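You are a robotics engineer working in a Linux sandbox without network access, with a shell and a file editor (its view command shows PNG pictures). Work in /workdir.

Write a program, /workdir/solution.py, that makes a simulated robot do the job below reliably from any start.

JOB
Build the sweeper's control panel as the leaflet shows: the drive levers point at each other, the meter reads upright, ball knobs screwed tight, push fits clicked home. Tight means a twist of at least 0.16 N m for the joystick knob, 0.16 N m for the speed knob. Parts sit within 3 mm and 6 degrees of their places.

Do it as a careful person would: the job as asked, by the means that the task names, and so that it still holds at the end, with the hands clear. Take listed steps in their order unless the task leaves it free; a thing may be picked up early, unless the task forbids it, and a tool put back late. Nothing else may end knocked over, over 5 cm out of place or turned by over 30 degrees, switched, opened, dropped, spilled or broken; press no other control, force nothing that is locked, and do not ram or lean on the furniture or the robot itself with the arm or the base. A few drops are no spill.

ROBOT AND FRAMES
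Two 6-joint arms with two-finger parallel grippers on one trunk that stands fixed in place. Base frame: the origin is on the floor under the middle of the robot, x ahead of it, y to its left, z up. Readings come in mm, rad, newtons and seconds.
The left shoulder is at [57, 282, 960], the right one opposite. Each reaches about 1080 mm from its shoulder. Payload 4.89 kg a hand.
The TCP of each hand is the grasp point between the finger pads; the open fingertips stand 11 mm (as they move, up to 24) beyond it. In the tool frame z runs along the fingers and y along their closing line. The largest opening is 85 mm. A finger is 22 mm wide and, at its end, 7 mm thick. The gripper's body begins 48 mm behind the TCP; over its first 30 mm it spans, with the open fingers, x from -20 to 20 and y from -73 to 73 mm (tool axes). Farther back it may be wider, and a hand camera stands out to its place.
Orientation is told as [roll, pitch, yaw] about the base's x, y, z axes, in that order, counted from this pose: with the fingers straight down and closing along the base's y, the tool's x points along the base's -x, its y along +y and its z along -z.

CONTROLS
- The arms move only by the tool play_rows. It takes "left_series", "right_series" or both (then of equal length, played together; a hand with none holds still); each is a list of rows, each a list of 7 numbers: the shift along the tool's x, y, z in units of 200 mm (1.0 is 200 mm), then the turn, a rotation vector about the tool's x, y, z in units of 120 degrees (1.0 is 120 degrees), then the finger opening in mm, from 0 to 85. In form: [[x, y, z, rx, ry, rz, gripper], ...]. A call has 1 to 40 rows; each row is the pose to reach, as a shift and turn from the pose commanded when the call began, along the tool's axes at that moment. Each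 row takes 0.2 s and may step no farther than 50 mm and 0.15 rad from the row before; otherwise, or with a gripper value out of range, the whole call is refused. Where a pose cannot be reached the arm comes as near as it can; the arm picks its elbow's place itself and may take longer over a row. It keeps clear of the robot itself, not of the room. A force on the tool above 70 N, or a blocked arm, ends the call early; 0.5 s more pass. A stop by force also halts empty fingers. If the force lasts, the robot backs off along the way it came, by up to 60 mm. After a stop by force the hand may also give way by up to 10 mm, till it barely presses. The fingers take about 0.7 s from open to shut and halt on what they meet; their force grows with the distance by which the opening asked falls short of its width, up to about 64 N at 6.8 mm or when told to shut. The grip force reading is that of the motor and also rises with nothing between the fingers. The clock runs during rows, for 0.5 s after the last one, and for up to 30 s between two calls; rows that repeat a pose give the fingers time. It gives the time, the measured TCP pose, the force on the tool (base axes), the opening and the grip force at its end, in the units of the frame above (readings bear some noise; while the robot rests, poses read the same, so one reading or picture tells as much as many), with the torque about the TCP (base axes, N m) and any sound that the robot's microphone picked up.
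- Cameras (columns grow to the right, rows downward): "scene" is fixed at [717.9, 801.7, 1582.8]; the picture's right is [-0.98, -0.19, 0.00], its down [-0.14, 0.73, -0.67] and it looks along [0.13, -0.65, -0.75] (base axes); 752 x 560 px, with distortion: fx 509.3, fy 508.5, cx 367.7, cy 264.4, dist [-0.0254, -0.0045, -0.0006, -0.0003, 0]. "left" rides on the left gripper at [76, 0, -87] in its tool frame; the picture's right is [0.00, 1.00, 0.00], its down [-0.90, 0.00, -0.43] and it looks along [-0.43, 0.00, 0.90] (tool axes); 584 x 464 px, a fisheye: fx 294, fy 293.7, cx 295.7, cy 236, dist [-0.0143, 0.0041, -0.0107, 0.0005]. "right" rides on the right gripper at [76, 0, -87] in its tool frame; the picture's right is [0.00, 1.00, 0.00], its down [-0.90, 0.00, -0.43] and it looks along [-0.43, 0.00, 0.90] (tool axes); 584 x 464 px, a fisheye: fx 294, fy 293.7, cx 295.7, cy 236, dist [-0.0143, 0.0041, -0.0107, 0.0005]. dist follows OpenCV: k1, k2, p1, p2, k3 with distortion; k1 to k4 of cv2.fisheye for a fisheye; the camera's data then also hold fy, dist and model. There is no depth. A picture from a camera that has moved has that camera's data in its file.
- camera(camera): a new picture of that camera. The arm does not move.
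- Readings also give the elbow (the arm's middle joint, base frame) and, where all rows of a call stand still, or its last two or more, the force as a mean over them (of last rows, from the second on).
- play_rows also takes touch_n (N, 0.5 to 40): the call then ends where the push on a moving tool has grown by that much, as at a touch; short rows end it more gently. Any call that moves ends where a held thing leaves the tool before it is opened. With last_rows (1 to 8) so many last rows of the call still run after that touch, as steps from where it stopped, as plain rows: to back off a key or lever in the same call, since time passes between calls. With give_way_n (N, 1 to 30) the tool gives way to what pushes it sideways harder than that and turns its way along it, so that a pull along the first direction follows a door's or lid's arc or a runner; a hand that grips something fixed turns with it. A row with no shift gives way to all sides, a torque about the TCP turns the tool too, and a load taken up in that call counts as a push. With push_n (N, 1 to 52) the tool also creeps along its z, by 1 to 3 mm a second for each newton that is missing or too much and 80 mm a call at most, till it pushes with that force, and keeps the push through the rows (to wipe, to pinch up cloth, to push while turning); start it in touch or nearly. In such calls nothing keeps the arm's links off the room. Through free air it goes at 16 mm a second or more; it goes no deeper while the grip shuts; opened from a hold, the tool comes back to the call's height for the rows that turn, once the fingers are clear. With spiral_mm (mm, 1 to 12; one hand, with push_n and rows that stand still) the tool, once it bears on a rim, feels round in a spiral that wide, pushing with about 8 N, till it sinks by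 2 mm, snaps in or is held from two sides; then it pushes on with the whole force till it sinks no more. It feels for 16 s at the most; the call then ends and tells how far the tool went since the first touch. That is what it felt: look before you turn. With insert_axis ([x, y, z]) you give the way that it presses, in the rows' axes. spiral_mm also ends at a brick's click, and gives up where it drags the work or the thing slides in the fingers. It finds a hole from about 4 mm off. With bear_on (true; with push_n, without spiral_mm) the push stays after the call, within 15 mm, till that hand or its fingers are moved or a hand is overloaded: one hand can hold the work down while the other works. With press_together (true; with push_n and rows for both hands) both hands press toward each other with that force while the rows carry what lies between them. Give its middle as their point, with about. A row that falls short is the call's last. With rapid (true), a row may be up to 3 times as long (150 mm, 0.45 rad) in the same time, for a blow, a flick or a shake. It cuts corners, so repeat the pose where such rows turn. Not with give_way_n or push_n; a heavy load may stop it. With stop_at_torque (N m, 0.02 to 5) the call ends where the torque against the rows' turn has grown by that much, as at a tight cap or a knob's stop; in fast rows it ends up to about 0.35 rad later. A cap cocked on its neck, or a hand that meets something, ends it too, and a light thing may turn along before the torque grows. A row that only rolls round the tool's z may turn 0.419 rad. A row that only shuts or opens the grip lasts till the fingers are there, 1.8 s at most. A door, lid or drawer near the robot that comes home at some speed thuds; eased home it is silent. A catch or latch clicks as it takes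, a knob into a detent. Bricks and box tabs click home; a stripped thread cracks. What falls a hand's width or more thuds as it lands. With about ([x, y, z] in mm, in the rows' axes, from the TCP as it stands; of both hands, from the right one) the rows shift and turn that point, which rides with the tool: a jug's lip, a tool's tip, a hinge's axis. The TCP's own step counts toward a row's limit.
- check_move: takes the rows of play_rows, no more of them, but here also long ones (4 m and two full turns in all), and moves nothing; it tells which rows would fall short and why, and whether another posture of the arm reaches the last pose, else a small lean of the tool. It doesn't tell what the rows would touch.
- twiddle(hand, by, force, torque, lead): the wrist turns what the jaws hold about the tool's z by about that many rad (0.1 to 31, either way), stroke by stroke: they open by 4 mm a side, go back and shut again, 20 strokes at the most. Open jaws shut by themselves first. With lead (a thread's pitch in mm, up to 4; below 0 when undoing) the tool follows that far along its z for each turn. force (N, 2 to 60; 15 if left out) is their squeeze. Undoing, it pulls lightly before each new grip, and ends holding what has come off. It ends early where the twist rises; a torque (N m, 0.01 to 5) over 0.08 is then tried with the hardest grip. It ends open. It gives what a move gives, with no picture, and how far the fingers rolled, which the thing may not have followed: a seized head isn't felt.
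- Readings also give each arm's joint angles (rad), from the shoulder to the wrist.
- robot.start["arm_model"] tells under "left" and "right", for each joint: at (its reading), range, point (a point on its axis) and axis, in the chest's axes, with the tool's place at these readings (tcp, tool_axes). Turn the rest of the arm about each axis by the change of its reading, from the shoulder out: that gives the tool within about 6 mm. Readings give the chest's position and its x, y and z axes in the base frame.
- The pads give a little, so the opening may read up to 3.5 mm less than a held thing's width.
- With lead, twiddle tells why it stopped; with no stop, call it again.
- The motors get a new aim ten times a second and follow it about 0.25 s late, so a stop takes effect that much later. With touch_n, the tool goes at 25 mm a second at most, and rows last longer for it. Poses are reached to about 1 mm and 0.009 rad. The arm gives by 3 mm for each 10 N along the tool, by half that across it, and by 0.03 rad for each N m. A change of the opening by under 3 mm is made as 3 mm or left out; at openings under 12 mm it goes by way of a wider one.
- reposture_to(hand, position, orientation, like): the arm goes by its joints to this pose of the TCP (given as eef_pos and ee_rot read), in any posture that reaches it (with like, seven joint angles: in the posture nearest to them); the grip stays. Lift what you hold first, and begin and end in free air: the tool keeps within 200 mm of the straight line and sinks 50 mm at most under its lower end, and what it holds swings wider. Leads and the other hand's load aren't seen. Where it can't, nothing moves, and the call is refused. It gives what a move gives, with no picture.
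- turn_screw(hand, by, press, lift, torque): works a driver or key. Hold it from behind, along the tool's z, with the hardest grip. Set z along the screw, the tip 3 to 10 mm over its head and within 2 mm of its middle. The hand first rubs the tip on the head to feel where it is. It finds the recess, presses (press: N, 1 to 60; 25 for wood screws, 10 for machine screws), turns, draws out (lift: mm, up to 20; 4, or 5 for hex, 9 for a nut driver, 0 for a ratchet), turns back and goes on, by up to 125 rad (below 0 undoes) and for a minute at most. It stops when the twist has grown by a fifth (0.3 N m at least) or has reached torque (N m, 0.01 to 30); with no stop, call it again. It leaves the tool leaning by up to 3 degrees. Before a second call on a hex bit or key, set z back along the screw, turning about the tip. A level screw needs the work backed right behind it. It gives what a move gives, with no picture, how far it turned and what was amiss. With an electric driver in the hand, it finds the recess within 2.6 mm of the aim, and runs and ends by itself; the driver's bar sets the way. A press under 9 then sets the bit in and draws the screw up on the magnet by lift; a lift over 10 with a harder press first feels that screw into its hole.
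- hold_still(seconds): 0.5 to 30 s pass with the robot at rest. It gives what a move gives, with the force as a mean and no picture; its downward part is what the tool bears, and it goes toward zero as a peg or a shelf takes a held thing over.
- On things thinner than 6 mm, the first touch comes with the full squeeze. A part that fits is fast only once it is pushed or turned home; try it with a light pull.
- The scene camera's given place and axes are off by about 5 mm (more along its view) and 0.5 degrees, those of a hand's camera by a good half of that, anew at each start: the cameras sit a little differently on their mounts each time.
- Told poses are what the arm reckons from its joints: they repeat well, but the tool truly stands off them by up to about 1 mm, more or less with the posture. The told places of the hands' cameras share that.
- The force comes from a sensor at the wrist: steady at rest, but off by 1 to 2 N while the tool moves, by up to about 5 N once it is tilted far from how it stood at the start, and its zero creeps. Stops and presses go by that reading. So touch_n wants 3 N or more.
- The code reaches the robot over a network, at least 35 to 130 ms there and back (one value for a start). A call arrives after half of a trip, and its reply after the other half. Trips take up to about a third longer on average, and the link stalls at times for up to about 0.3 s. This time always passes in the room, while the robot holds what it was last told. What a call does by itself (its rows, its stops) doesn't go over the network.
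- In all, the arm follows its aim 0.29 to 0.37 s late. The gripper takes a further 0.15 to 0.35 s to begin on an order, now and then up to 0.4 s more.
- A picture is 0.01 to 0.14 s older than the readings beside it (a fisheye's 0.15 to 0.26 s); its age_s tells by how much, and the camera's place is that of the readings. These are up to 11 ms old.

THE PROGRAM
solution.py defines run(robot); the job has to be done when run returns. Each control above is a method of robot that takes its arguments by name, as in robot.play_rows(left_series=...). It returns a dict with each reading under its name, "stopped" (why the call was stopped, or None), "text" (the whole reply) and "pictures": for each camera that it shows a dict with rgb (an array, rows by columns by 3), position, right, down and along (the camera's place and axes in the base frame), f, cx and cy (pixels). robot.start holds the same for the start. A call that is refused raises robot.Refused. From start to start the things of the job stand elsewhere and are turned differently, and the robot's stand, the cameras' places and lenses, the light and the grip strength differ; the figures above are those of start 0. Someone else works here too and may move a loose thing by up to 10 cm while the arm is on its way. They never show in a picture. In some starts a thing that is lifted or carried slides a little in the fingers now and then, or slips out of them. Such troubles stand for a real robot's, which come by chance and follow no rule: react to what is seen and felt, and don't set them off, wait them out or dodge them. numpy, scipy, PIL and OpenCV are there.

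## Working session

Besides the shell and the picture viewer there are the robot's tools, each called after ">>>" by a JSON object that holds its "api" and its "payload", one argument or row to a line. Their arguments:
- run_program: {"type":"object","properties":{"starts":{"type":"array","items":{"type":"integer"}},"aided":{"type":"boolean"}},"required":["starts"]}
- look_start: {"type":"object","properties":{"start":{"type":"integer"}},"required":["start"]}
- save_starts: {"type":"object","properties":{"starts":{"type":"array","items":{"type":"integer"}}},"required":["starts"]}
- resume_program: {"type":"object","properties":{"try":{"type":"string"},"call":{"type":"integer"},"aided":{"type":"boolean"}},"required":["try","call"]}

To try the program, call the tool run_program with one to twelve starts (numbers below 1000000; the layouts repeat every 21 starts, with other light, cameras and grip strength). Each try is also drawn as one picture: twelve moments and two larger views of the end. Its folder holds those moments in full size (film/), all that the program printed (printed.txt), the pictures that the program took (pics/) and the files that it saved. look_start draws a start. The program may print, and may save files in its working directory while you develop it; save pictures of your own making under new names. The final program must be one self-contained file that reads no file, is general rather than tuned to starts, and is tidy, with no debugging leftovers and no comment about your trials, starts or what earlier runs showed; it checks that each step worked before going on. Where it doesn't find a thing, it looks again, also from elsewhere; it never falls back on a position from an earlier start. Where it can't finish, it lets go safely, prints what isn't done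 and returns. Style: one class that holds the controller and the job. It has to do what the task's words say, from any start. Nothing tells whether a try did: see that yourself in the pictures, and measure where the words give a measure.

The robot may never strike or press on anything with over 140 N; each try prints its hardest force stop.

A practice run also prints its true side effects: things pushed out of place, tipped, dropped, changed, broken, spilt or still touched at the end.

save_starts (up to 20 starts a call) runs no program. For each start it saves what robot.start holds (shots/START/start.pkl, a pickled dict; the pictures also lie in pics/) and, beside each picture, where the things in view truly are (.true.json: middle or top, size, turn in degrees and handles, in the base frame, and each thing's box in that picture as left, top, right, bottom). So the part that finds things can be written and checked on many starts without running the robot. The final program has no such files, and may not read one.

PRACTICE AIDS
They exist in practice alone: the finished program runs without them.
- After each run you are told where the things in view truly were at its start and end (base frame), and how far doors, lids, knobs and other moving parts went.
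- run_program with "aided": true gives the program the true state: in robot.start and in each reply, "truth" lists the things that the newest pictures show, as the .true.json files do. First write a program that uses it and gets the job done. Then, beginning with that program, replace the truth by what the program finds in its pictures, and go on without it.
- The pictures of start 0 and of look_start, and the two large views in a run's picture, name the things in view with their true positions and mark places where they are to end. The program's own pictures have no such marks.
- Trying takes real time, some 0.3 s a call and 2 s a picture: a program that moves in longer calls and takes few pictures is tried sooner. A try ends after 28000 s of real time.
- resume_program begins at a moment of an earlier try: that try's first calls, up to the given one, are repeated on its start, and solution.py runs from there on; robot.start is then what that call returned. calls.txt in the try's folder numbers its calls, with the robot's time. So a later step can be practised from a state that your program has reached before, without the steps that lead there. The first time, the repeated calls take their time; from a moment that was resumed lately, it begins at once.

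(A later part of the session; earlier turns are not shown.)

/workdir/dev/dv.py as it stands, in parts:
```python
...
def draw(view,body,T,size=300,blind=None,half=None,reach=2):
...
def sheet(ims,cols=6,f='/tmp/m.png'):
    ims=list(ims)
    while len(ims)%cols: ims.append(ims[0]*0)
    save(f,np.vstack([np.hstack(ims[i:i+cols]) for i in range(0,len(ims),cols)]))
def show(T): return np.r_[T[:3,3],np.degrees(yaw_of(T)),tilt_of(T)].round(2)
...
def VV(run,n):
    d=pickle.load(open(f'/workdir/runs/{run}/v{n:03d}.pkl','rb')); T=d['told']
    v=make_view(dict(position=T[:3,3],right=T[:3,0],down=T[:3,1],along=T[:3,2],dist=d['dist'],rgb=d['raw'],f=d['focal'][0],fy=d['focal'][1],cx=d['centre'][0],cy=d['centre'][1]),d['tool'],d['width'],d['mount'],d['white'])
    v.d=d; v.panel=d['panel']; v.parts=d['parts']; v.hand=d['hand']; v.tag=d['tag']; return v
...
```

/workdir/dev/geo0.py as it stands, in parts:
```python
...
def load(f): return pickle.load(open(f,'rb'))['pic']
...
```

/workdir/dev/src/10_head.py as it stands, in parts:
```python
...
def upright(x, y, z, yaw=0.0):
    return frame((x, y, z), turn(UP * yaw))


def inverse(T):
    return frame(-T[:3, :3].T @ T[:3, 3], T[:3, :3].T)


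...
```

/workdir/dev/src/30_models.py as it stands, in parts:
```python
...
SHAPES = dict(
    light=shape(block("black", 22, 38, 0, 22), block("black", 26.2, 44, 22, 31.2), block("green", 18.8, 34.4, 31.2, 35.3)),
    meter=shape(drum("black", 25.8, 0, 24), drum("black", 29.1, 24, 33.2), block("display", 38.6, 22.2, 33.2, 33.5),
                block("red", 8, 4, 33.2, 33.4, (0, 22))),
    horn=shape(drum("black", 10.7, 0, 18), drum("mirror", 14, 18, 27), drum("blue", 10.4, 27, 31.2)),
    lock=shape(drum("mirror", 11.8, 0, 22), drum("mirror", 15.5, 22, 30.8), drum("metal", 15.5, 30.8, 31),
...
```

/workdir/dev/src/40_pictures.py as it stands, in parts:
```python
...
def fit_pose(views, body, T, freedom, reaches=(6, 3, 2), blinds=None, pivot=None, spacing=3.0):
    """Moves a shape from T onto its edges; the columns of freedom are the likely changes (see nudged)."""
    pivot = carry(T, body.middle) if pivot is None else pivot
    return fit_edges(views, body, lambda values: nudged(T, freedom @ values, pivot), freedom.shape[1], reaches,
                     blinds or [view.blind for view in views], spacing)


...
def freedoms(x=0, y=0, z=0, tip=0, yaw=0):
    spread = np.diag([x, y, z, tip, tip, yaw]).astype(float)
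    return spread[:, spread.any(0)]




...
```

View /tmp/m.png

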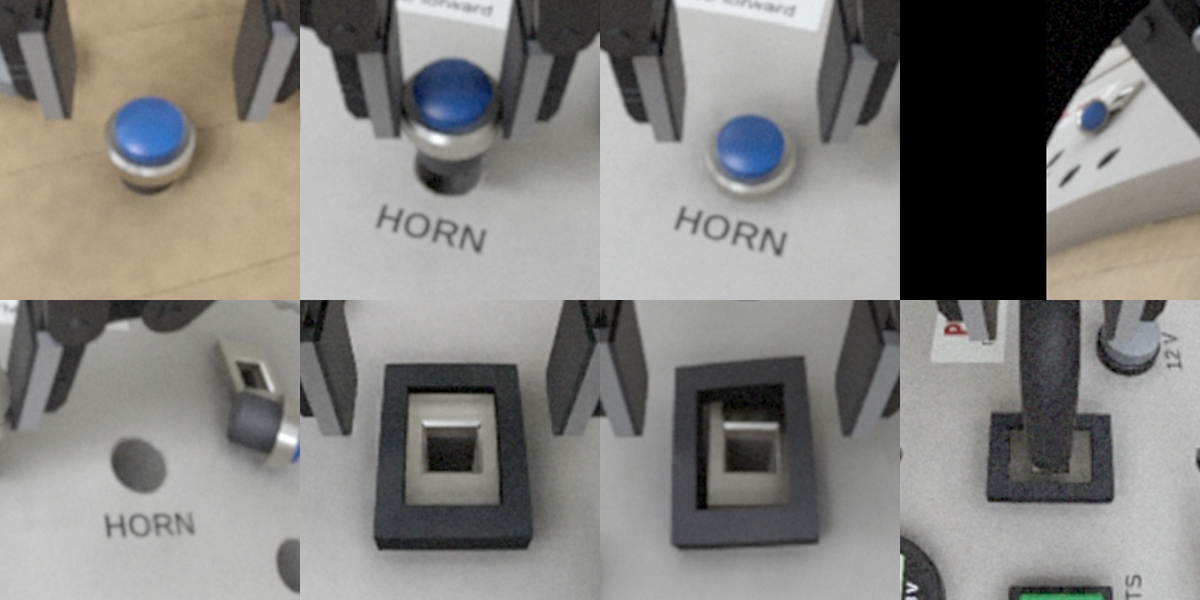

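```bash
cd /workdir/dev; cat >> dv.py <<'EOF'
def FITS(run): return pickle.load(open(f'/workdir/runs/{run}/fits.pkl','rb'))
EOF
cat > t16.py <<'EOF'
exec(open('/workdir/dev/dv.py').read())
ims=[]
for run,n in [('013_start40',64),('013_start39',78),('013_start39',79),('013_start39',80)]:
    what,name,_,T,T0=[f for f in FITS(run) if f[2]==n][0]; v=VV(run,n); im=draw(v,SHAPES[name],T,400,half=230); ims.append(im)
for what,name,n,T,T0 in FITS('013_start42'):
    if n>42 and what!='measure' and name in ('brake','lever','bar'):
        v=VV('013_start42',n); f=fit_pose([v],SHAPES['seal'],v.panel@upright(-170,0,0),freedoms(2,2,yaw=2)); print(n,what,name,show(inverse(v.panel)@f.pose)[[0,1,3]],f.seen,round(f.support,2))
sheet(ims,4)
EOF
python t16.py; cd ..; grep -h -A1 'measure' runs/013*/log.txt | grep inhand | awk '{print}' | grep -c . ; grep -h SLID runs/013*/log.txt | cut -c1-90
```

```text
53 inhand brake [-169.43   -0.82    0.47] 60 0.95
54 after brake [-169.45   -0.9     0.02] 33 0.96
59 inhand lever [-170.    0.   -0.] 0 0.0
60 after lever [-170.    0.   -0.] 0 0.0
62 inhand lever [-169.1    -0.65    0.23] 180 0.8
63 after lever [-169.27   -0.56    0.39] 171 0.8
68 inhand bar [-170.    0.   -0.] 0 0.0
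69 after bar [-170.    0.   -0.] 0 0.0
71 inhand bar [-169.74    0.14   -0.1 ] 19 0.41
72 after bar [-167.61   -0.54    0.26] 70 0.48
228
 inhand v37 d=[3.6 0 -0.4 0 -3.9 0 ] n7 s 0.87 w 8.0 tilt 0 SLID
 inhand v57 d=[-0.7 -1.3 1.9 0.1 -0 0 ] n52 s 0.93 w 34.9 tilt 0 SLID
 inhand v36 d=[2.5 -0 -0.4 -0 -2.8 -0 ] n6 s 0.98 w 8.0 tilt 0 SLID
 inhand v47 d=[-0.1 3.2 -4.3 6.8 -0.1 -0.5] n197 s 0.82 w 39.1 tilt 0 SLID
 inhand v56 d=[0.5 -2 1.8 -1 0 0 ] n54 s 0.92 w 35.0 tilt 0 SLID
 inhand v33 d=[-2 -0 -0.8 -0 2.5 0 ] n9 s 0.75 w 8.0 tilt 0 SLID
 inhand v49 d=[0.6 2.6 -4.4 6.9 -0 0.2] n201 s 0.79 w 38.7 tilt 0 SLID
 inhand v51 d=[0.5 1.3 -3.3 7.1 -0 0.2] n200 s 0.77 w 38.7 tilt 1 SLID
 inhand v53 d=[0.6 1.3 -2.2 6.7 -0.1 0.4] n204 s 0.78 w 39.0 tilt 0 SLID
 inhand v58 d=[0.4 -1.7 2.1 -0.3 0 -0 ] n57 s 0.98 w 34.9 tilt 0 SLID
 inhand v32 d=[-2.5 -0 -0.4 -0 2.7 0 ] n7 s 0.92 w 8.0 tilt 0 SLID
 inhand v52 d=[0.7 -1.6 2.1 0 -0 -0 ] n54 s 0.97 w 34.8 tilt 0 SLID
 inhand v55 d=[7.3 -0.4 1.7 -0.1 -9.7 -0.6] n46 s 0.83 w 18.1 tilt 25 SLID
 inhand v43 d=[0.7 1.7 -3.4 5.5 0 0.1] n215 s 0.78 w 39.6 tilt 0 SLID
 inhand v52 d=[-1.5 -0.1 2 -0.4 0.6 -0 ] n56 s 0.95 w 34.9 tilt 0 SLID
 inhand v32 d=[2.2 -0 0 -0 -2 -0 ] n7 s 0.91 w 8.0 tilt 0 SLID
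 inhand v50 d=[-0 -1.8 1.4 1 -0.3 -0 ] n55 s 0.97 w 34.8 tilt 0 SLID
 inhand v23 d=[0.1 -8.7 6.6 -4.1 -0.1 0 ] n69 s 0.65 w 28.3 tilt 0 SLID
 inhand v37 d=[-2.5 0 -0.4 0 2.8 -0 ] n6 s 0.90 w 8.1 tilt 0 SLID
 inhand v57 d=[-0.4 -1.5 1.9 -0.9 -0 0 ] n53 s 0.99 w 34.8 tilt 0 SLID
 inhand v40 d=[-2.5 -0 -0.3 -0 2.7 -0 ] n6 s 0.97 w 7.9 tilt 1 SLID
 inhand v52 d=[-0.7 2.1 -3.1 -2.4 0 0.2] n200 s 0.75 w 39.6 tilt 8 SLID
 inhand v53 d=[0.2 0.1 2.5 -17.6 -0.1 0 ] n157 s 0.86 w 39.6 tilt 10 SLID
 inhand v62 d=[6.3 -0 3.5 0 -8.2 -0 ] n43 s 0.89 w 18.0 tilt 30 SLID
 inhand v65 d=[0.5 0.4 -1 -2 0.5 -0 ] n48 s 0.96 w 31.9 tilt 5 SLID
 inhand v44 d=[0.7 2.4 -4.1 6.6 0 0.1] n217 s 0.79 w 39.1 tilt 0 SLID
 inhand v47 d=[0.7 2.5 -4.6 6.7 -0.1 0.1] n217 s 0.76 w 38.8 tilt 0 SLID
 inhand v53 d=[-0.8 -1.4 1.4 -0.7 -0 -0 ] n54 s 0.81 w 35.0 tilt 0 SLID
 inhand v46 d=[0.2 2.3 -4 6.5 0 0.2] n204 s 0.81 w 39.3 tilt 0 SLID
 inhand v52 d=[0.6 -2.2 2 -1.3 -0 0 ] n55 s 0.97 w 34.9 tilt 0 SLID
 inhand v33 d=[-1.4 -0 -0.5 0 1.7 0 ] n8 s 0.82 w 7.9 tilt 0 SLID
 inhand v44 d=[0.9 2.1 -3.8 6.5 -0.1 -0 ] n211 s 0.78 w 39.1 tilt 0 SLID
 inhand v53 d=[-0.8 -0.2 1.3 0.8 -0.2 -0 ] n56 s 0.86 w 34.3 tilt 4 SLID
 inhand v32 d=[3.3 0 -0.6 0 -3.7 -0.1] n8 s 0.91 w 8.0 tilt 0 SLID
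```

View /tmp/m.png

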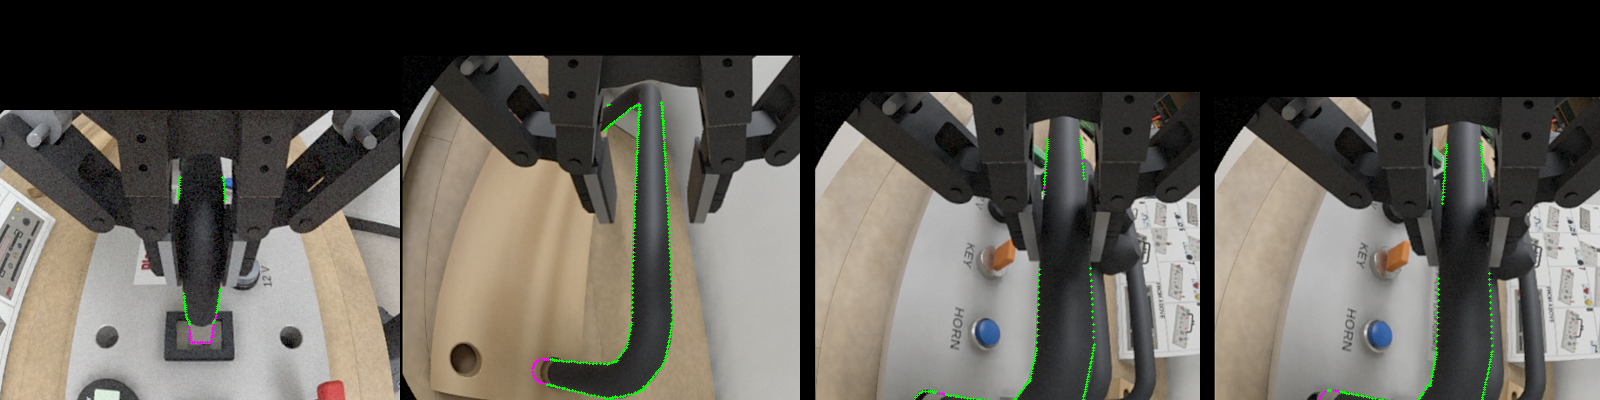

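```bash
cd /workdir; ls dev dev/src; wc -l dev/src/*; cat dev/src/10_head.py dev/src/20_shapes.py
```

```text
dev:
ba.py
base0.py
build.py
cal008.pkl
dv.py
geo0.py
h_dev.py
h_exp1.py
h_exp2.py
h_exp3.py
h_res.py
h_state.py
h_survey.py
kin0.py
lg.sh
mkstate.py
mock.py
mont.py
pp.sh
src
sum1.py
t1.py
t10.py
t11.py
t12.py
t13.py
t14.py
t15.py
t16.py
t2.py
t3.py
t4.py
t5.py
t6.py
t7.py
t8.py
t9.py
truth21.pkl

dev/src:
10_head.py
20_shapes.py
30_models.py
40_pictures.py
45_finding.py
50_motion.py
55_planning.py
60_seeing.py
70_job.py
   88 dev/src/10_head.py
  173 dev/src/20_shapes.py
  169 dev/src/30_models.py
  235 dev/src/40_pictures.py
   83 dev/src/45_finding.py
  171 dev/src/50_motion.py
  120 dev/src/55_planning.py
  141 dev/src/60_seeing.py
  191 dev/src/70_job.py
 1371 total
"""Builds the sweeper's control panel in the order of the leaflet.

Lengths are in mm, poses are 4 x 4 matrices. A part's own frame has its origin under its foot, z up and
x along the panel's length once it is fitted. The panel's frame lies in the middle of its top, x to the
robot's right and y away from it.
"""
from functools import lru_cache
from itertools import product
from types import SimpleNamespace as Record

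import cv2
import numpy as np
from scipy.ndimage import gaussian_filter1d
from scipy.optimize import least_squares
from scipy.spatial import ConvexHull
from scipy.spatial.transform import Rotation

HANDS = ("left", "right")
SIDE = dict(left=1, right=-1)
UP = np.array([0.0, 0.0, 1.0])
FINGERS_DOWN = np.diag([-1.0, 1.0, -1.0])
BENCH_Z = 750.0
PANEL_Z = 790.0
PICK_SLACK = 16.0
DROP_SLACK = 9.0
KNOB_TWIST = 0.26


# ---------------------------------------------------------------- geometry

def unit(v):
    v = np.asarray(v, float)
    return v / np.maximum(np.linalg.norm(v, axis=-1, keepdims=True), 1e-12)


def turn(rotvec):
    return Rotation.from_rotvec(rotvec).as_matrix()


def rotvec_of(R):
    return Rotation.from_matrix(R[:3, :3]).as_rotvec()


def frame(p=(0, 0, 0), R=np.eye(3)):
    T = np.eye(4)
    T[:3, :3], T[:3, 3] = R, p
    return T


def upright(x, y, z, yaw=0.0):
    return frame((x, y, z), turn(UP * yaw))


def inverse(T):
    return frame(-T[:3, :3].T @ T[:3, 3], T[:3, :3].T)


def carry(T, points):
    return np.asarray(points, float) @ T[:3, :3].T + T[:3, 3]


def shifted(T, shift):
    return frame(T[:3, 3] + shift, T[:3, :3])


def yaw_of(T):
    return np.arctan2(T[1, 0], T[0, 0])


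def tilt_of(T):
    return np.degrees(np.arccos(np.clip(T[2, 2], -1, 1)))


def gap(A, B):
    """Distance (mm) and angle (degrees) between two poses."""
    return np.linalg.norm(A[:3, 3] - B[:3, 3]), np.degrees(np.linalg.norm(rotvec_of(inverse(A) @ B)))


def tool_at(p, yaw=0.0, pitch=0.0, roll=0.0):
    """A tool pose; the angles (degrees) are counted from fingers down, pitch leaning them away from the camera."""
    return frame(p, Rotation.from_euler("yxz", [-pitch, roll, yaw], degrees=True).as_matrix() @ FINGERS_DOWN)


def backed(T, distance):
    """A tool pose drawn back along its fingers."""
    return shifted(T, -distance * T[:3, 2])


# ---------------------------------------------------------------- shapes, as lists of convex solids

def solid(points, colour):
    hull = ConvexHull(points)
    _, first, face = np.unique(np.round(hull.equations, 3) + 0.0, axis=0, return_index=True, return_inverse=True)
    face = face.ravel()
    edges = [(np.delete(hull.simplices[i], k), (face[i], face[j]))
             for i, row in enumerate(hull.neighbors) for k, j in enumerate(row) if i < j and face[i] != face[j]]
    points = np.asarray(points, float)
    return Record(points=points[hull.vertices], planes=hull.equations[first], colour=colour,
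                  ends=points[np.array([e[0] for e in edges])], sides=np.array([e[1] for e in edges]))


def ring(radius, centre, axis=UP, sides=24):
    first = unit(np.cross([0.0, 1.0, 0.0], axis))
    angle = np.arange(sides)[:, None] * 2 * np.pi / sides
    radius = radius / (1 - (np.pi / sides) ** 2 / 3)
    return centre + radius * (np.cos(angle) * first + np.sin(angle) * np.cross(axis, first))


def lathe(colour, *profile, at=(0, 0)):
    """A convex body of revolution from pairs of height and radius."""
    return solid(np.vstack([ring(r, np.array([*at, z], float)) for z, r in profile]), colour)


def drum(colour, radius, low, high, at=(0, 0)):
    return lathe(colour, (low, radius), (high, radius), at=at)


def block(colour, length, width, low, high, at=(0, 0)):
    return solid([[at[0] + a * length / 2, at[1] + b * width / 2, z]
                  for a in (-1, 1) for b in (-1, 1) for z in (low, high)], colour)


def cushion(colour, length, width, low, high, rim):
    """A block whose edges are taken off by rim."""
    return solid(np.vstack([block(colour, length - 2 * a, width - 2 * b, low + c, high - c).points
                            for a, b, c in rim * (1 - np.eye(3))]), colour)


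def ball(colour, radius, middle):
    heights = middle - radius * np.cos(np.linspace(np.arccos(middle / radius), np.pi - 0.1, 13))
    return lathe(colour, *[(z, 1.004 * np.sqrt(radius ** 2 - (z - middle) ** 2)) for z in heights])


def tube(stations):
    """A black tube in the x-z plane through stations of x, z, heading (degrees from upright) and radius."""
    rings = [ring(r, np.array([x, 0.0, z]), np.array([np.sin(np.radians(a)), 0.0, np.cos(np.radians(a))]), 12)
             for x, z, a, r in stations]
    return [solid(np.vstack(pair), "black") for pair in zip(rings, rings[1:])]


def bend(x, z, size, radius, first):
    return [(x - size * np.cos(np.radians(a)), z + size * np.sin(np.radians(a)), a, radius)
            for a in first + np.array([0, 30, 60, 90])]


def hoop(span, height, size, radius):
    half = span / 2
    return tube([(-half, 0, 0, radius), *bend(size - half, height - size, size, radius, 0),
                 *bend(half - size, height - size, size, radius, 90), (half, 0, 180, radius)])


def square_ring(colour, length, width, wall_x, wall_y, low, high, at=(0, 0)):
    return [piece for s in (-1, 1) for piece in (
        block(colour, wall_x, width, low, high, (at[0] + s * (length - wall_x) / 2, at[1])),
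        block(colour, length, wall_y, low, high, (at[0], at[1] + s * (width - wall_y) / 2)))]


def shape(*solids):
    starts = np.cumsum([0] + [len(s.planes) for s in solids])
    points, ends = np.vstack([s.points for s in solids]), np.vstack([s.ends for s in solids])
    middle = (points.min(0) + points.max(0)) / 2
    chance = np.random.default_rng(0)
    inside = [chance.dirichlet(np.full(len(s.points), 2 / len(s.points)), 400 // len(solids)) @ s.points for s in solids]
    skin = np.vstack([np.linspace(a, b, int(np.linalg.norm(b - a) / 8) + 2) for a, b in ends])
    return Record(solids=solids, points=points, ends=ends, samples=np.vstack(inside), floor=-np.inf,
                  skin=skin[np.unique(np.round(skin / 7), axis=0, return_index=True)[1]],
                  planes=np.vstack([s.planes for s in solids]), starts=starts[:-1],
                  sides=np.vstack([s.sides + start for s, start in zip(solids, starts)]),
                  owner=np.concatenate([np.full(len(s.ends), i) for i, s in enumerate(solids)]),
                  colours=np.array([s.colour for s in solids] + [""]),
                  middle=middle, low=points.min(0), high=points.max(0))


def sunk(body, depth):
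    """A shape whose lower end is hidden."""
    return Record(**{**vars(body), "floor": depth})


def group(members):
    """One shape made of several (shape, pose) pairs."""
    return shape(*[solid(carry(T, piece.points), piece.colour) for body, T in members for piece in body.solids])


def first_hit(body, eye, rays):
    """For each ray the solid that it meets first (-1 for none), and how far away."""
    slope = (rays @ body.planes[:, :3].T).astype(np.float32)
    slope[np.abs(slope) < 1e-9] = 1e-9
    where = -(body.planes[:, :3] @ eye + body.planes[:, 3]).astype(np.float32) / slope
    enter = np.maximum.reduceat(np.where(slope < 0, where, -np.inf), body.starts, axis=1)
    leave = np.minimum.reduceat(np.where(slope > 0, where, np.inf), body.starts, axis=1)
    enter[(enter > leave) | (enter < 0)] = np.inf
    nearest = enter.min(1)
    return np.where(np.isfinite(nearest), enter.argmin(1), -1), nearest


def distance_to(body, points):
    """How far the points are from a shape, at the least; below zero inside it."""
    heights = points @ body.planes[:, :3].T + body.planes[:, 3]
    return np.maximum.reduceat(heights, body.starts, axis=1).min(1)


def fingertip(opening):
    """How far the fingertips stand beyond the TCP."""
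    return np.sqrt(57.1 ** 2 - (opening / 2 - 4.9) ** 2) - 32.3


def gripper_hulls(opening):
    """Point sets in the tool's frame whose hulls cover the gripper as its camera sees it."""
    tip, half = fingertip(opening), opening / 2

    def slab(x, low, high, z, side):
        return [[a * x, side * y, z] for a in (-1, 1) for y in (low, high)]

    hulls = [np.array(slab(16, -30, 30, -48, 1) + slab(38, -30, 30, -84, 1))]
    for s in (-1, 1):
        hulls.append(np.array(slab(11, half, half + 7.5, tip, s) + slab(11, half, half + 15, tip - 38, s)))
        hulls.append(np.array(slab(14, half + 3, half + 33, tip - 38, s) + slab(20, half + 1, half + 33, tip - 52, s)
                              + slab(20, 8 + half / 4, 68, tip - 78, s)))
    return hulls


def chain(start, end, radius, last_radius=None):
    """Spheres (x, y, z, radius) along a line."""
    count = int(np.linalg.norm(np.subtract(end, start)) / (1.2 * radius)) + 2
    return np.linspace([*start, radius], [*end, last_radius or radius], count)


@lru_cache
def gripper_spheres(opening):
    """Spheres in the tool's frame that fill the gripper and its camera; the finger pads come second."""
    tip, half, swing = fingertip(opening), opening / 2, 0.8 * (1 - opening / 85)
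    joint = 30.6 + 31.7 * np.cos(swing - 0.12), -83 + 31.7 * np.sin(swing - 0.12)
    body = [chain((0, 0, -88), (0, 0, -200), 39), chain((80, -12, -102), (80, 12, -102), 30),
            chain((45, 0, -115), (55, 0, -115), 22), chain((-38, -10, -102), (-38, 10, -102), 22)]
    pads = []
    for s in (-1, 1):
        pads += [chain((x, s * (half + 3.7), tip - 6), (x, s * (half + 6), tip - 33), 3.7, 6) for x in (-7.3, 0, 7.3)]
        for x in (-6, 6):
            corners = [(x, s * (half + 10), tip - 32), (x, s * (half + 25), tip - 51), (x, s * joint[0], joint[1]),
                       (x, s * 30, -83)]
            body += [chain(a, b, 8) for a, b in zip(corners, corners[1:])]
            body.append(chain((2 * x, s * (half + 8), tip - 45), (2 * x, s * 13, -77), 7))
    return np.vstack(body), np.vstack(pads)


def clearance(spheres, things):
    """The least room between spheres and (shape, pose) pairs, counted up to 30 mm."""
    least = min(30.0, (spheres[:, 2] - spheres[:, 3]).min() - BENCH_Z)
    for body, T in things:
        local = (spheres[:, :3] - T[:3, 3]) @ T[:3, :3]
        outside = np.maximum(body.low - local, local - body.high).clip(0)
        bound = np.linalg.norm(outside, axis=1) - spheres[:, 3]
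        near = bound < max(least, 0)
        if near.any():
            least = min(least, np.maximum(distance_to(body, local[near]) - spheres[near, 3],
                                          np.where(outside[near].any(1), bound[near], -np.inf)).min())
    return least


def placed(T, spheres):
    return np.column_stack([carry(T, spheres[:, :3]), spheres[:, 3]])
```

```bash
cd /workdir; cat dev/src/30_models.py
```

```text
# ---------------------------------------------------------------- the things of the job

# For each colour the least and the most of its tints, and their slack.
COLOURS = {name: np.array(bounds, np.float32) for name, bounds in dict(
    black=((-4, -0.025, -0.025), (-1.05, 0.025, 0.025), (0.3, 0.04, 0.04)),
    bore=((-4, -0.03, -0.03), (-2.3, 0.03, 0.03), (0.3, 0.05, 0.05)),
    hole=((-4, -0.02, -0.02), (-0.7, 0.04, 0.04), (0.3, 0.05, 0.05)),
    grey=((-0.3, -0.01, -0.01), (0.3, 0.01, 0.01), (0.4, 0.025, 0.025)),
    label=((0.3, -0.01, -0.01), (0.9, 0.01, 0.01), (0.15, 0.03, 0.03)),
    steel=((-0.8, -0.01, -0.01), (-0.25, 0.015, 0.02), (0.2, 0.03, 0.03)),
    metal=((-0.8, -0.015, -0.015), (0.9, 0.015, 0.02), (0.3, 0.025, 0.025)),
    slate=((-0.75, -0.025, -0.035), (-0.2, 0, -0.008), (0.25, 0.02, 0.02)),
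    white=((-0.1, -0.012, -0.012), (0.8, 0.015, 0.015), (0.3, 0.025, 0.025)),
    display=((0.1, -0.05, -0.01), (1.0, 0, 0.03), (0.3, 0.03, 0.03)),
    green=((-1.5, -0.6, 0.02), (0.6, -0.1, 0.4), (0.4, 0.04, 0.06)),
    blue=((-1.5, -0.25, -0.5), (0.4, 0, -0.09), (0.4, 0.06, 0.04)),
    red=((-1.8, 0.22, -0.08), (0.3, 0.8, 0.04), (0.4, 0.06, 0.04)),
    orange=((-1.4, 0.18, 0.09), (0.4, 0.45, 0.26), (0.4, 0.05, 0.03)),
    yellow=((-1.2, 0, 0.19), (0.6, 0.13, 0.55), (0.4, 0.05, 0.05)),
    wood=((-0.9, 0.045, 0.045), (0.4, 0.11, 0.13), (0.4, 0.025, 0.025))).items()}
UNSEEN = ("mirror",)

SHAPES = dict(
    light=shape(block("black", 22, 38, 0, 22), block("black", 26.2, 44, 22, 31.2), block("green", 18.8, 34.4, 31.2, 35.3)),
    meter=shape(drum("black", 25.8, 0, 24), drum("black", 29.1, 24, 33.2), block("display", 38.6, 22.2, 33.2, 33.5),
                block("red", 8, 4, 33.2, 33.4, (0, 22))),
    horn=shape(drum("black", 10.7, 0, 18), drum("mirror", 14, 18, 27), drum("blue", 10.4, 27, 31.2)),
    lock=shape(drum("mirror", 11.8, 0, 22), drum("mirror", 15.5, 22, 30.8), drum("metal", 15.5, 30.8, 31),
               block("hole", 7.6, 2.6, 31, 31.1)),
    outlet=shape(drum("black", 13.8, 0, 8), drum("mirror", 13.9, 8, 22), drum("black", 17.2, 22, 30),
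                 drum("bore", 10.6, 30, 30.1)),
    key=shape(block("mirror", 7, 2, 0, 15), block("orange", 22, 6.5, 15, 41)),
    cover=shape(drum("black", 9.5, 0, 9), drum("slate", 15, 9, 19)),
    boot=shape(lathe("black", (0, 26.9), (7.2, 26.9), (11, 19)), lathe("black", (11, 19), (16.3, 22.8), (20, 14.5)),
               lathe("black", (20, 14.5), (24.8, 17.8), (29.5, 11)), lathe("black", (29.5, 11), (37.6, 8.6))),
    seal=shape(*square_ring("black", 41.8, 57.6, 7.3, 9.3, 0, 10.5)),
    speed=shape(ball("white", 14.7, 12.5)),
    joystick=shape(ball("black", 16.8, 15.2)),
    brake=shape(block("red", 25, 16, 0, 20), cushion("red", 45, 16.5, 20, 34.2, 2.5)),
    broom=shape(drum("yellow", 10, 0, 14), drum("yellow", 15.7, 14, 23.5)),
    lever=shape(block("black", 16, 16, 0, 36), *tube([(0, 36, 0, 10.2), *bend(32, 90.4, 32, 10.2, 0), (130, 122.4, 90, 10.2)]),
                lathe("black", (134, 7.4), (143, 13), (150.5, 14.7), (158.5, 13), (166.4, 7.4), at=(114.4, 0))),
    rest=shape(*hoop(104, 99.7, 30.5, 9.2)),
    bar=shape(*hoop(270, 118.7, 31.6, 10.2)))

HOLES = [(-240, 75, 26.4), (-170, 85, 11.3), (100, 85, 11.3), (-170, -85, 11.3), (100, -85, 11.3), (148, -85, 10),
         (252, -85, 10), (-105, -42, 14.4), (-35, -42, 12.4), (35, -42, 11.4)]
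PANEL_TOP = shape(block("grey", 570, 240, -40, 0), block("label", 160, 40, 0, 0.05, (-35, 45)),
                  block("hole", 23.4, 39, 0, 0.05, (-245, -5)), *[drum("hole", r, 0, 0.05, (x, y)) for x, y, r in HOLES])
PANEL_BOX = shape(PANEL_TOP.solids[0])
PANEL_STEMS = shape(*[block("steel", 26, 38.5, 0, 7, (x, 0)) for x in (-170, 100)],
                    lathe("steel", (0, 13), (3, 13), (8, 6), at=(200, -10)), drum("steel", 5, 8, 84, (200, -10)),
                    drum("steel", 4, 84, 98, (200, -10)), drum("steel", 3.8, 0, 38, (165, 85)),
                    drum("steel", 3, 38, 52, (165, 85)), drum("steel", 3.2, 0, 30, (240, 85)),
                    block("steel", 14, 3.5, 0, 44, (-245, -90)))


def holds(point, widths, depth, floor=-np.inf, pitches=(0, 4, 8, 12, 16, 20), rolls=(0,), cost=0.0):
    """Ways to grip a part at a point, as tool poses in its frame.

    widths tells the part's width for each yaw of the tool. The fingertips go up to depth beyond the point, but
    not below the floor.
    """
    found = []
    for (yaw, width), pitch, roll in product(widths.items(), {*pitches, *(-p for p in pitches)}, rolls):
        lean = np.radians(pitch)
        beyond = min(depth, (point[2] - floor - 11 * abs(np.sin(lean))) / np.cos(lean))
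        if beyond > 1.5:
            found.append(Record(pose=backed(tool_at(point, yaw, pitch, roll), fingertip(width) - beyond), width=width,
                                point=point,
                                cost=cost + abs(pitch) * (1 if pitch > 0 else 1.3) + abs(roll) / 3))
    return found


def all_round(width):
    return dict.fromkeys(range(0, 360, 15), width)


def across(width, yaw=0):
    return {yaw: width, yaw + 180: width}


def thumbs(point, openings):
    """Ways to press on a part with the fingertips; openings tells their opening for each yaw of the tool."""
    return [Record(pose=backed(tool_at(point, yaw, pitch), fingertip(opening)), width=opening, cost=abs(pitch))
            for (yaw, opening), pitch in product(openings.items(), (0, 4, -4, 8, -8, 12, -12, 18, -18, 25, -25))]


def kind(name, level, grips, presses=(), fold=0, foot=0.0, hidden=0.0, soft=False):
    """A kind of part.

    level is the height of its outline as seen from above, fold in how many ways it fits (0 for any), foot how
    high over the bench it is supplied, and hidden how much of it is then out of sight.
    """
    return Record(name=name, body=SHAPES[name], level=level, holds=grips, presses=presses, fold=fold, foot=foot,
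                  hidden=hidden, soft=soft)


STEEP = (0, 5, 10, 15, 20, 25, 30, 35, 40, 45)
KINDS = {k.name: k for k in [
    kind("light", 33, holds((0, 0, 30), across(26, 90), 9, 23.3) + holds((0, 0, 30), across(44), 9, 23.3, cost=3),
         thumbs((0, 0, 31.2), across(37)), 2),
    kind("meter", 33, holds((0, 0, 32), all_round(58), 10, 25.5), thumbs((0, 0, 33.2), all_round(40)), 1),
    kind("horn", 31, holds((0, 0, 26), all_round(28), 9, 19.3), thumbs((0, 0, 27), all_round(23))),
    kind("lock", 31, holds((0, 0, 30), all_round(31), 9, 23.5), thumbs((0, 0, 31), all_round(12)), 2),
    kind("outlet", 28, holds((0, 0, 29), all_round(34), 9, 23.5), thumbs((0, 0, 30), all_round(20))),
    kind("key", 32, holds((0, 0, 31), across(7), 12, 18, STEEP), thumbs((0, 0, 41), across(0, 90)), 2, 4, 15),
    kind("cover", 17, holds((0, 0, 18), all_round(30), 9, 10.3), thumbs((0, 0, 19), all_round(12))),
    kind("boot", 10, holds((0, 0, 36), all_round(21), 6, 30.5, STEEP), soft=True),
    kind("seal", 8, holds((0, 0, 9), across(42, 90), 9, 1.5) + holds((0, 0, 9), across(57.5), 9, 1.5, cost=3),
         fold=2, soft=True),
    kind("speed", 12.5, holds((0, 0, 12.5), all_round(29), 8, 1.5, (0, 2, 4, 6, 8, 12))),
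    kind("joystick", 15, holds((0, 0, 15), all_round(34), 9, 1.5, (0, 2, 4, 6, 8, 12))),
    kind("brake", 30, holds((0, 0, 27), across(16), 12, 5, STEEP) + holds((0, 0, 27), across(45, 90), 9, 5, STEEP, cost=12),
         thumbs((0, 0, 34.2), across(14, 90)), 2),
    kind("broom", 21, holds((0, 0, 19), all_round(31), 10, 3, STEEP[:6]), thumbs((0, 0, 23.5), all_round(12))),
    kind("lever", 120, holds((0, 0, 84), all_round(20), 14, 40, STEEP + (55, 65))
         + holds((1, 0, 98), across(20), 16, 40, STEEP, (-10, 0, 10), 4)
         + holds((6, 0, 109), across(20), 16, 40, STEEP, (-20, -10, 0, 10, 20), 10), (), 1, 2.3, 38),
    kind("rest", 97, holds((0, 0, 99.7), across(18), 16, pitches=(0, 10, 20), rolls=range(-70, 71, 5)),
         thumbs((0, 0, 109), across(14, 90)), 2, 6, 35),
    kind("bar", 118, [hold for x in (0, -25, 25, -50, 50, -75, 75) for depth in (16, 10) for hold in
                      holds((x, 0, 118.7), across(20), depth, pitches=(0, 10, 20), rolls=range(-70, 71, 5),
                            cost=abs(x) / 5 + 16 - depth)], thumbs((0, 0, 129), across(14, 90)), 2, 6, 28)]}

# What stands in each rack, and the rack itself.
SAGGED = frame(R=turn([0, np.radians(2), 0]))
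RACKS = dict(
    left=Record(members=[("lever", upright(0, 0, 2.3) @ SAGGED), ("lever", upright(0, 60, 2.3) @ SAGGED),
                    ("rest", upright(70.5, 120, 6))], body=shape(block("wood", 200, 174, 0, 40, (70, 60))), level=122),
    right=Record(members=[("bar", upright(0, 0, 6)), ("bar", upright(0, 70, 6))],
           body=shape(block("wood", 320, 130, 0, 32, (0, 35))), level=124))
KEY_BLOCK = shape(block("wood", 50, 50, 0, 18))


def step(name, kind_name, fastening, x, y, z, depth, yaw=0.0):
    """A part's place on the panel; depth is the way from its first touch to its seat.

    rest is how far short of its seat it comes to lie before it is clicked or screwed home.
    """
    return Record(name=name, kind=KINDS[kind_name], fastening=fastening, place=upright(x, y, z, np.radians(yaw)),
                  depth=depth, rest=dict(click=1.4, screw=6.5, plain=0.0)[fastening])


LEAFLET = [
    step("light switch", "light", "click", -245, -5, -22, 22),
    step("meter", "meter", "click", -240, 75, -24, 24),
    step("horn button", "horn", "click", 35, -42, -18, 18),
    step("key switch", "lock", "click", -35, -42, -22, 22),
    step("power outlet", "outlet", "click", -105, -42, -22, 22),
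    step("ignition key", "key", "click", -35, -42, -6, 15),
    step("outlet cover", "cover", "click", -105, -42, 0, 9),
    step("joystick boot", "boot", "plain", 200, -10, 0, 98),
    step("left seal", "seal", "plain", -170, 0, 0, 7),
    step("right seal", "seal", "plain", 100, 0, 0, 7),
    step("speed knob", "speed", "screw", 165, 85, 40, 12),
    step("joystick knob", "joystick", "screw", 200, -10, 86, 12),
    step("brake handle", "brake", "click", -245, -90, 26, 18),
    step("broom knob", "broom", "click", 240, 85, 18, 12),
    step("right drive lever", "lever", "plain", 100, 0, -31, 38, 180),
    step("left drive lever", "lever", "plain", -170, 0, -31, 38),
    step("hand rest", "rest", "click", 200, -85, -28, 28),
    step("back grab bar", "bar", "click", -35, 85, -27, 27),
    step("front grab bar", "bar", "click", -35, -85, -27, 27)]

# Viewpoints, as x, y toward the hand's side, z, yaw and pitch.
RACK_LOOKS = dict(left=[[(980, 440, 1020, 0, 20), (850, 430, 990)], [(900, 300, 1050, 20, 25), (880, 580, 1050, -15, 25)]],
                  right=[[(980, 230, 1000, 0, 30), (940, 430, 960, 0, 10)], [(900, 100, 1030, 0, 35), (900, 350, 1050, 0, 30)]])
BENCH_LOOKS = dict(left=[(740, 400, 920)], right=[(820, 500, 920), (740, 380, 920)])
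```

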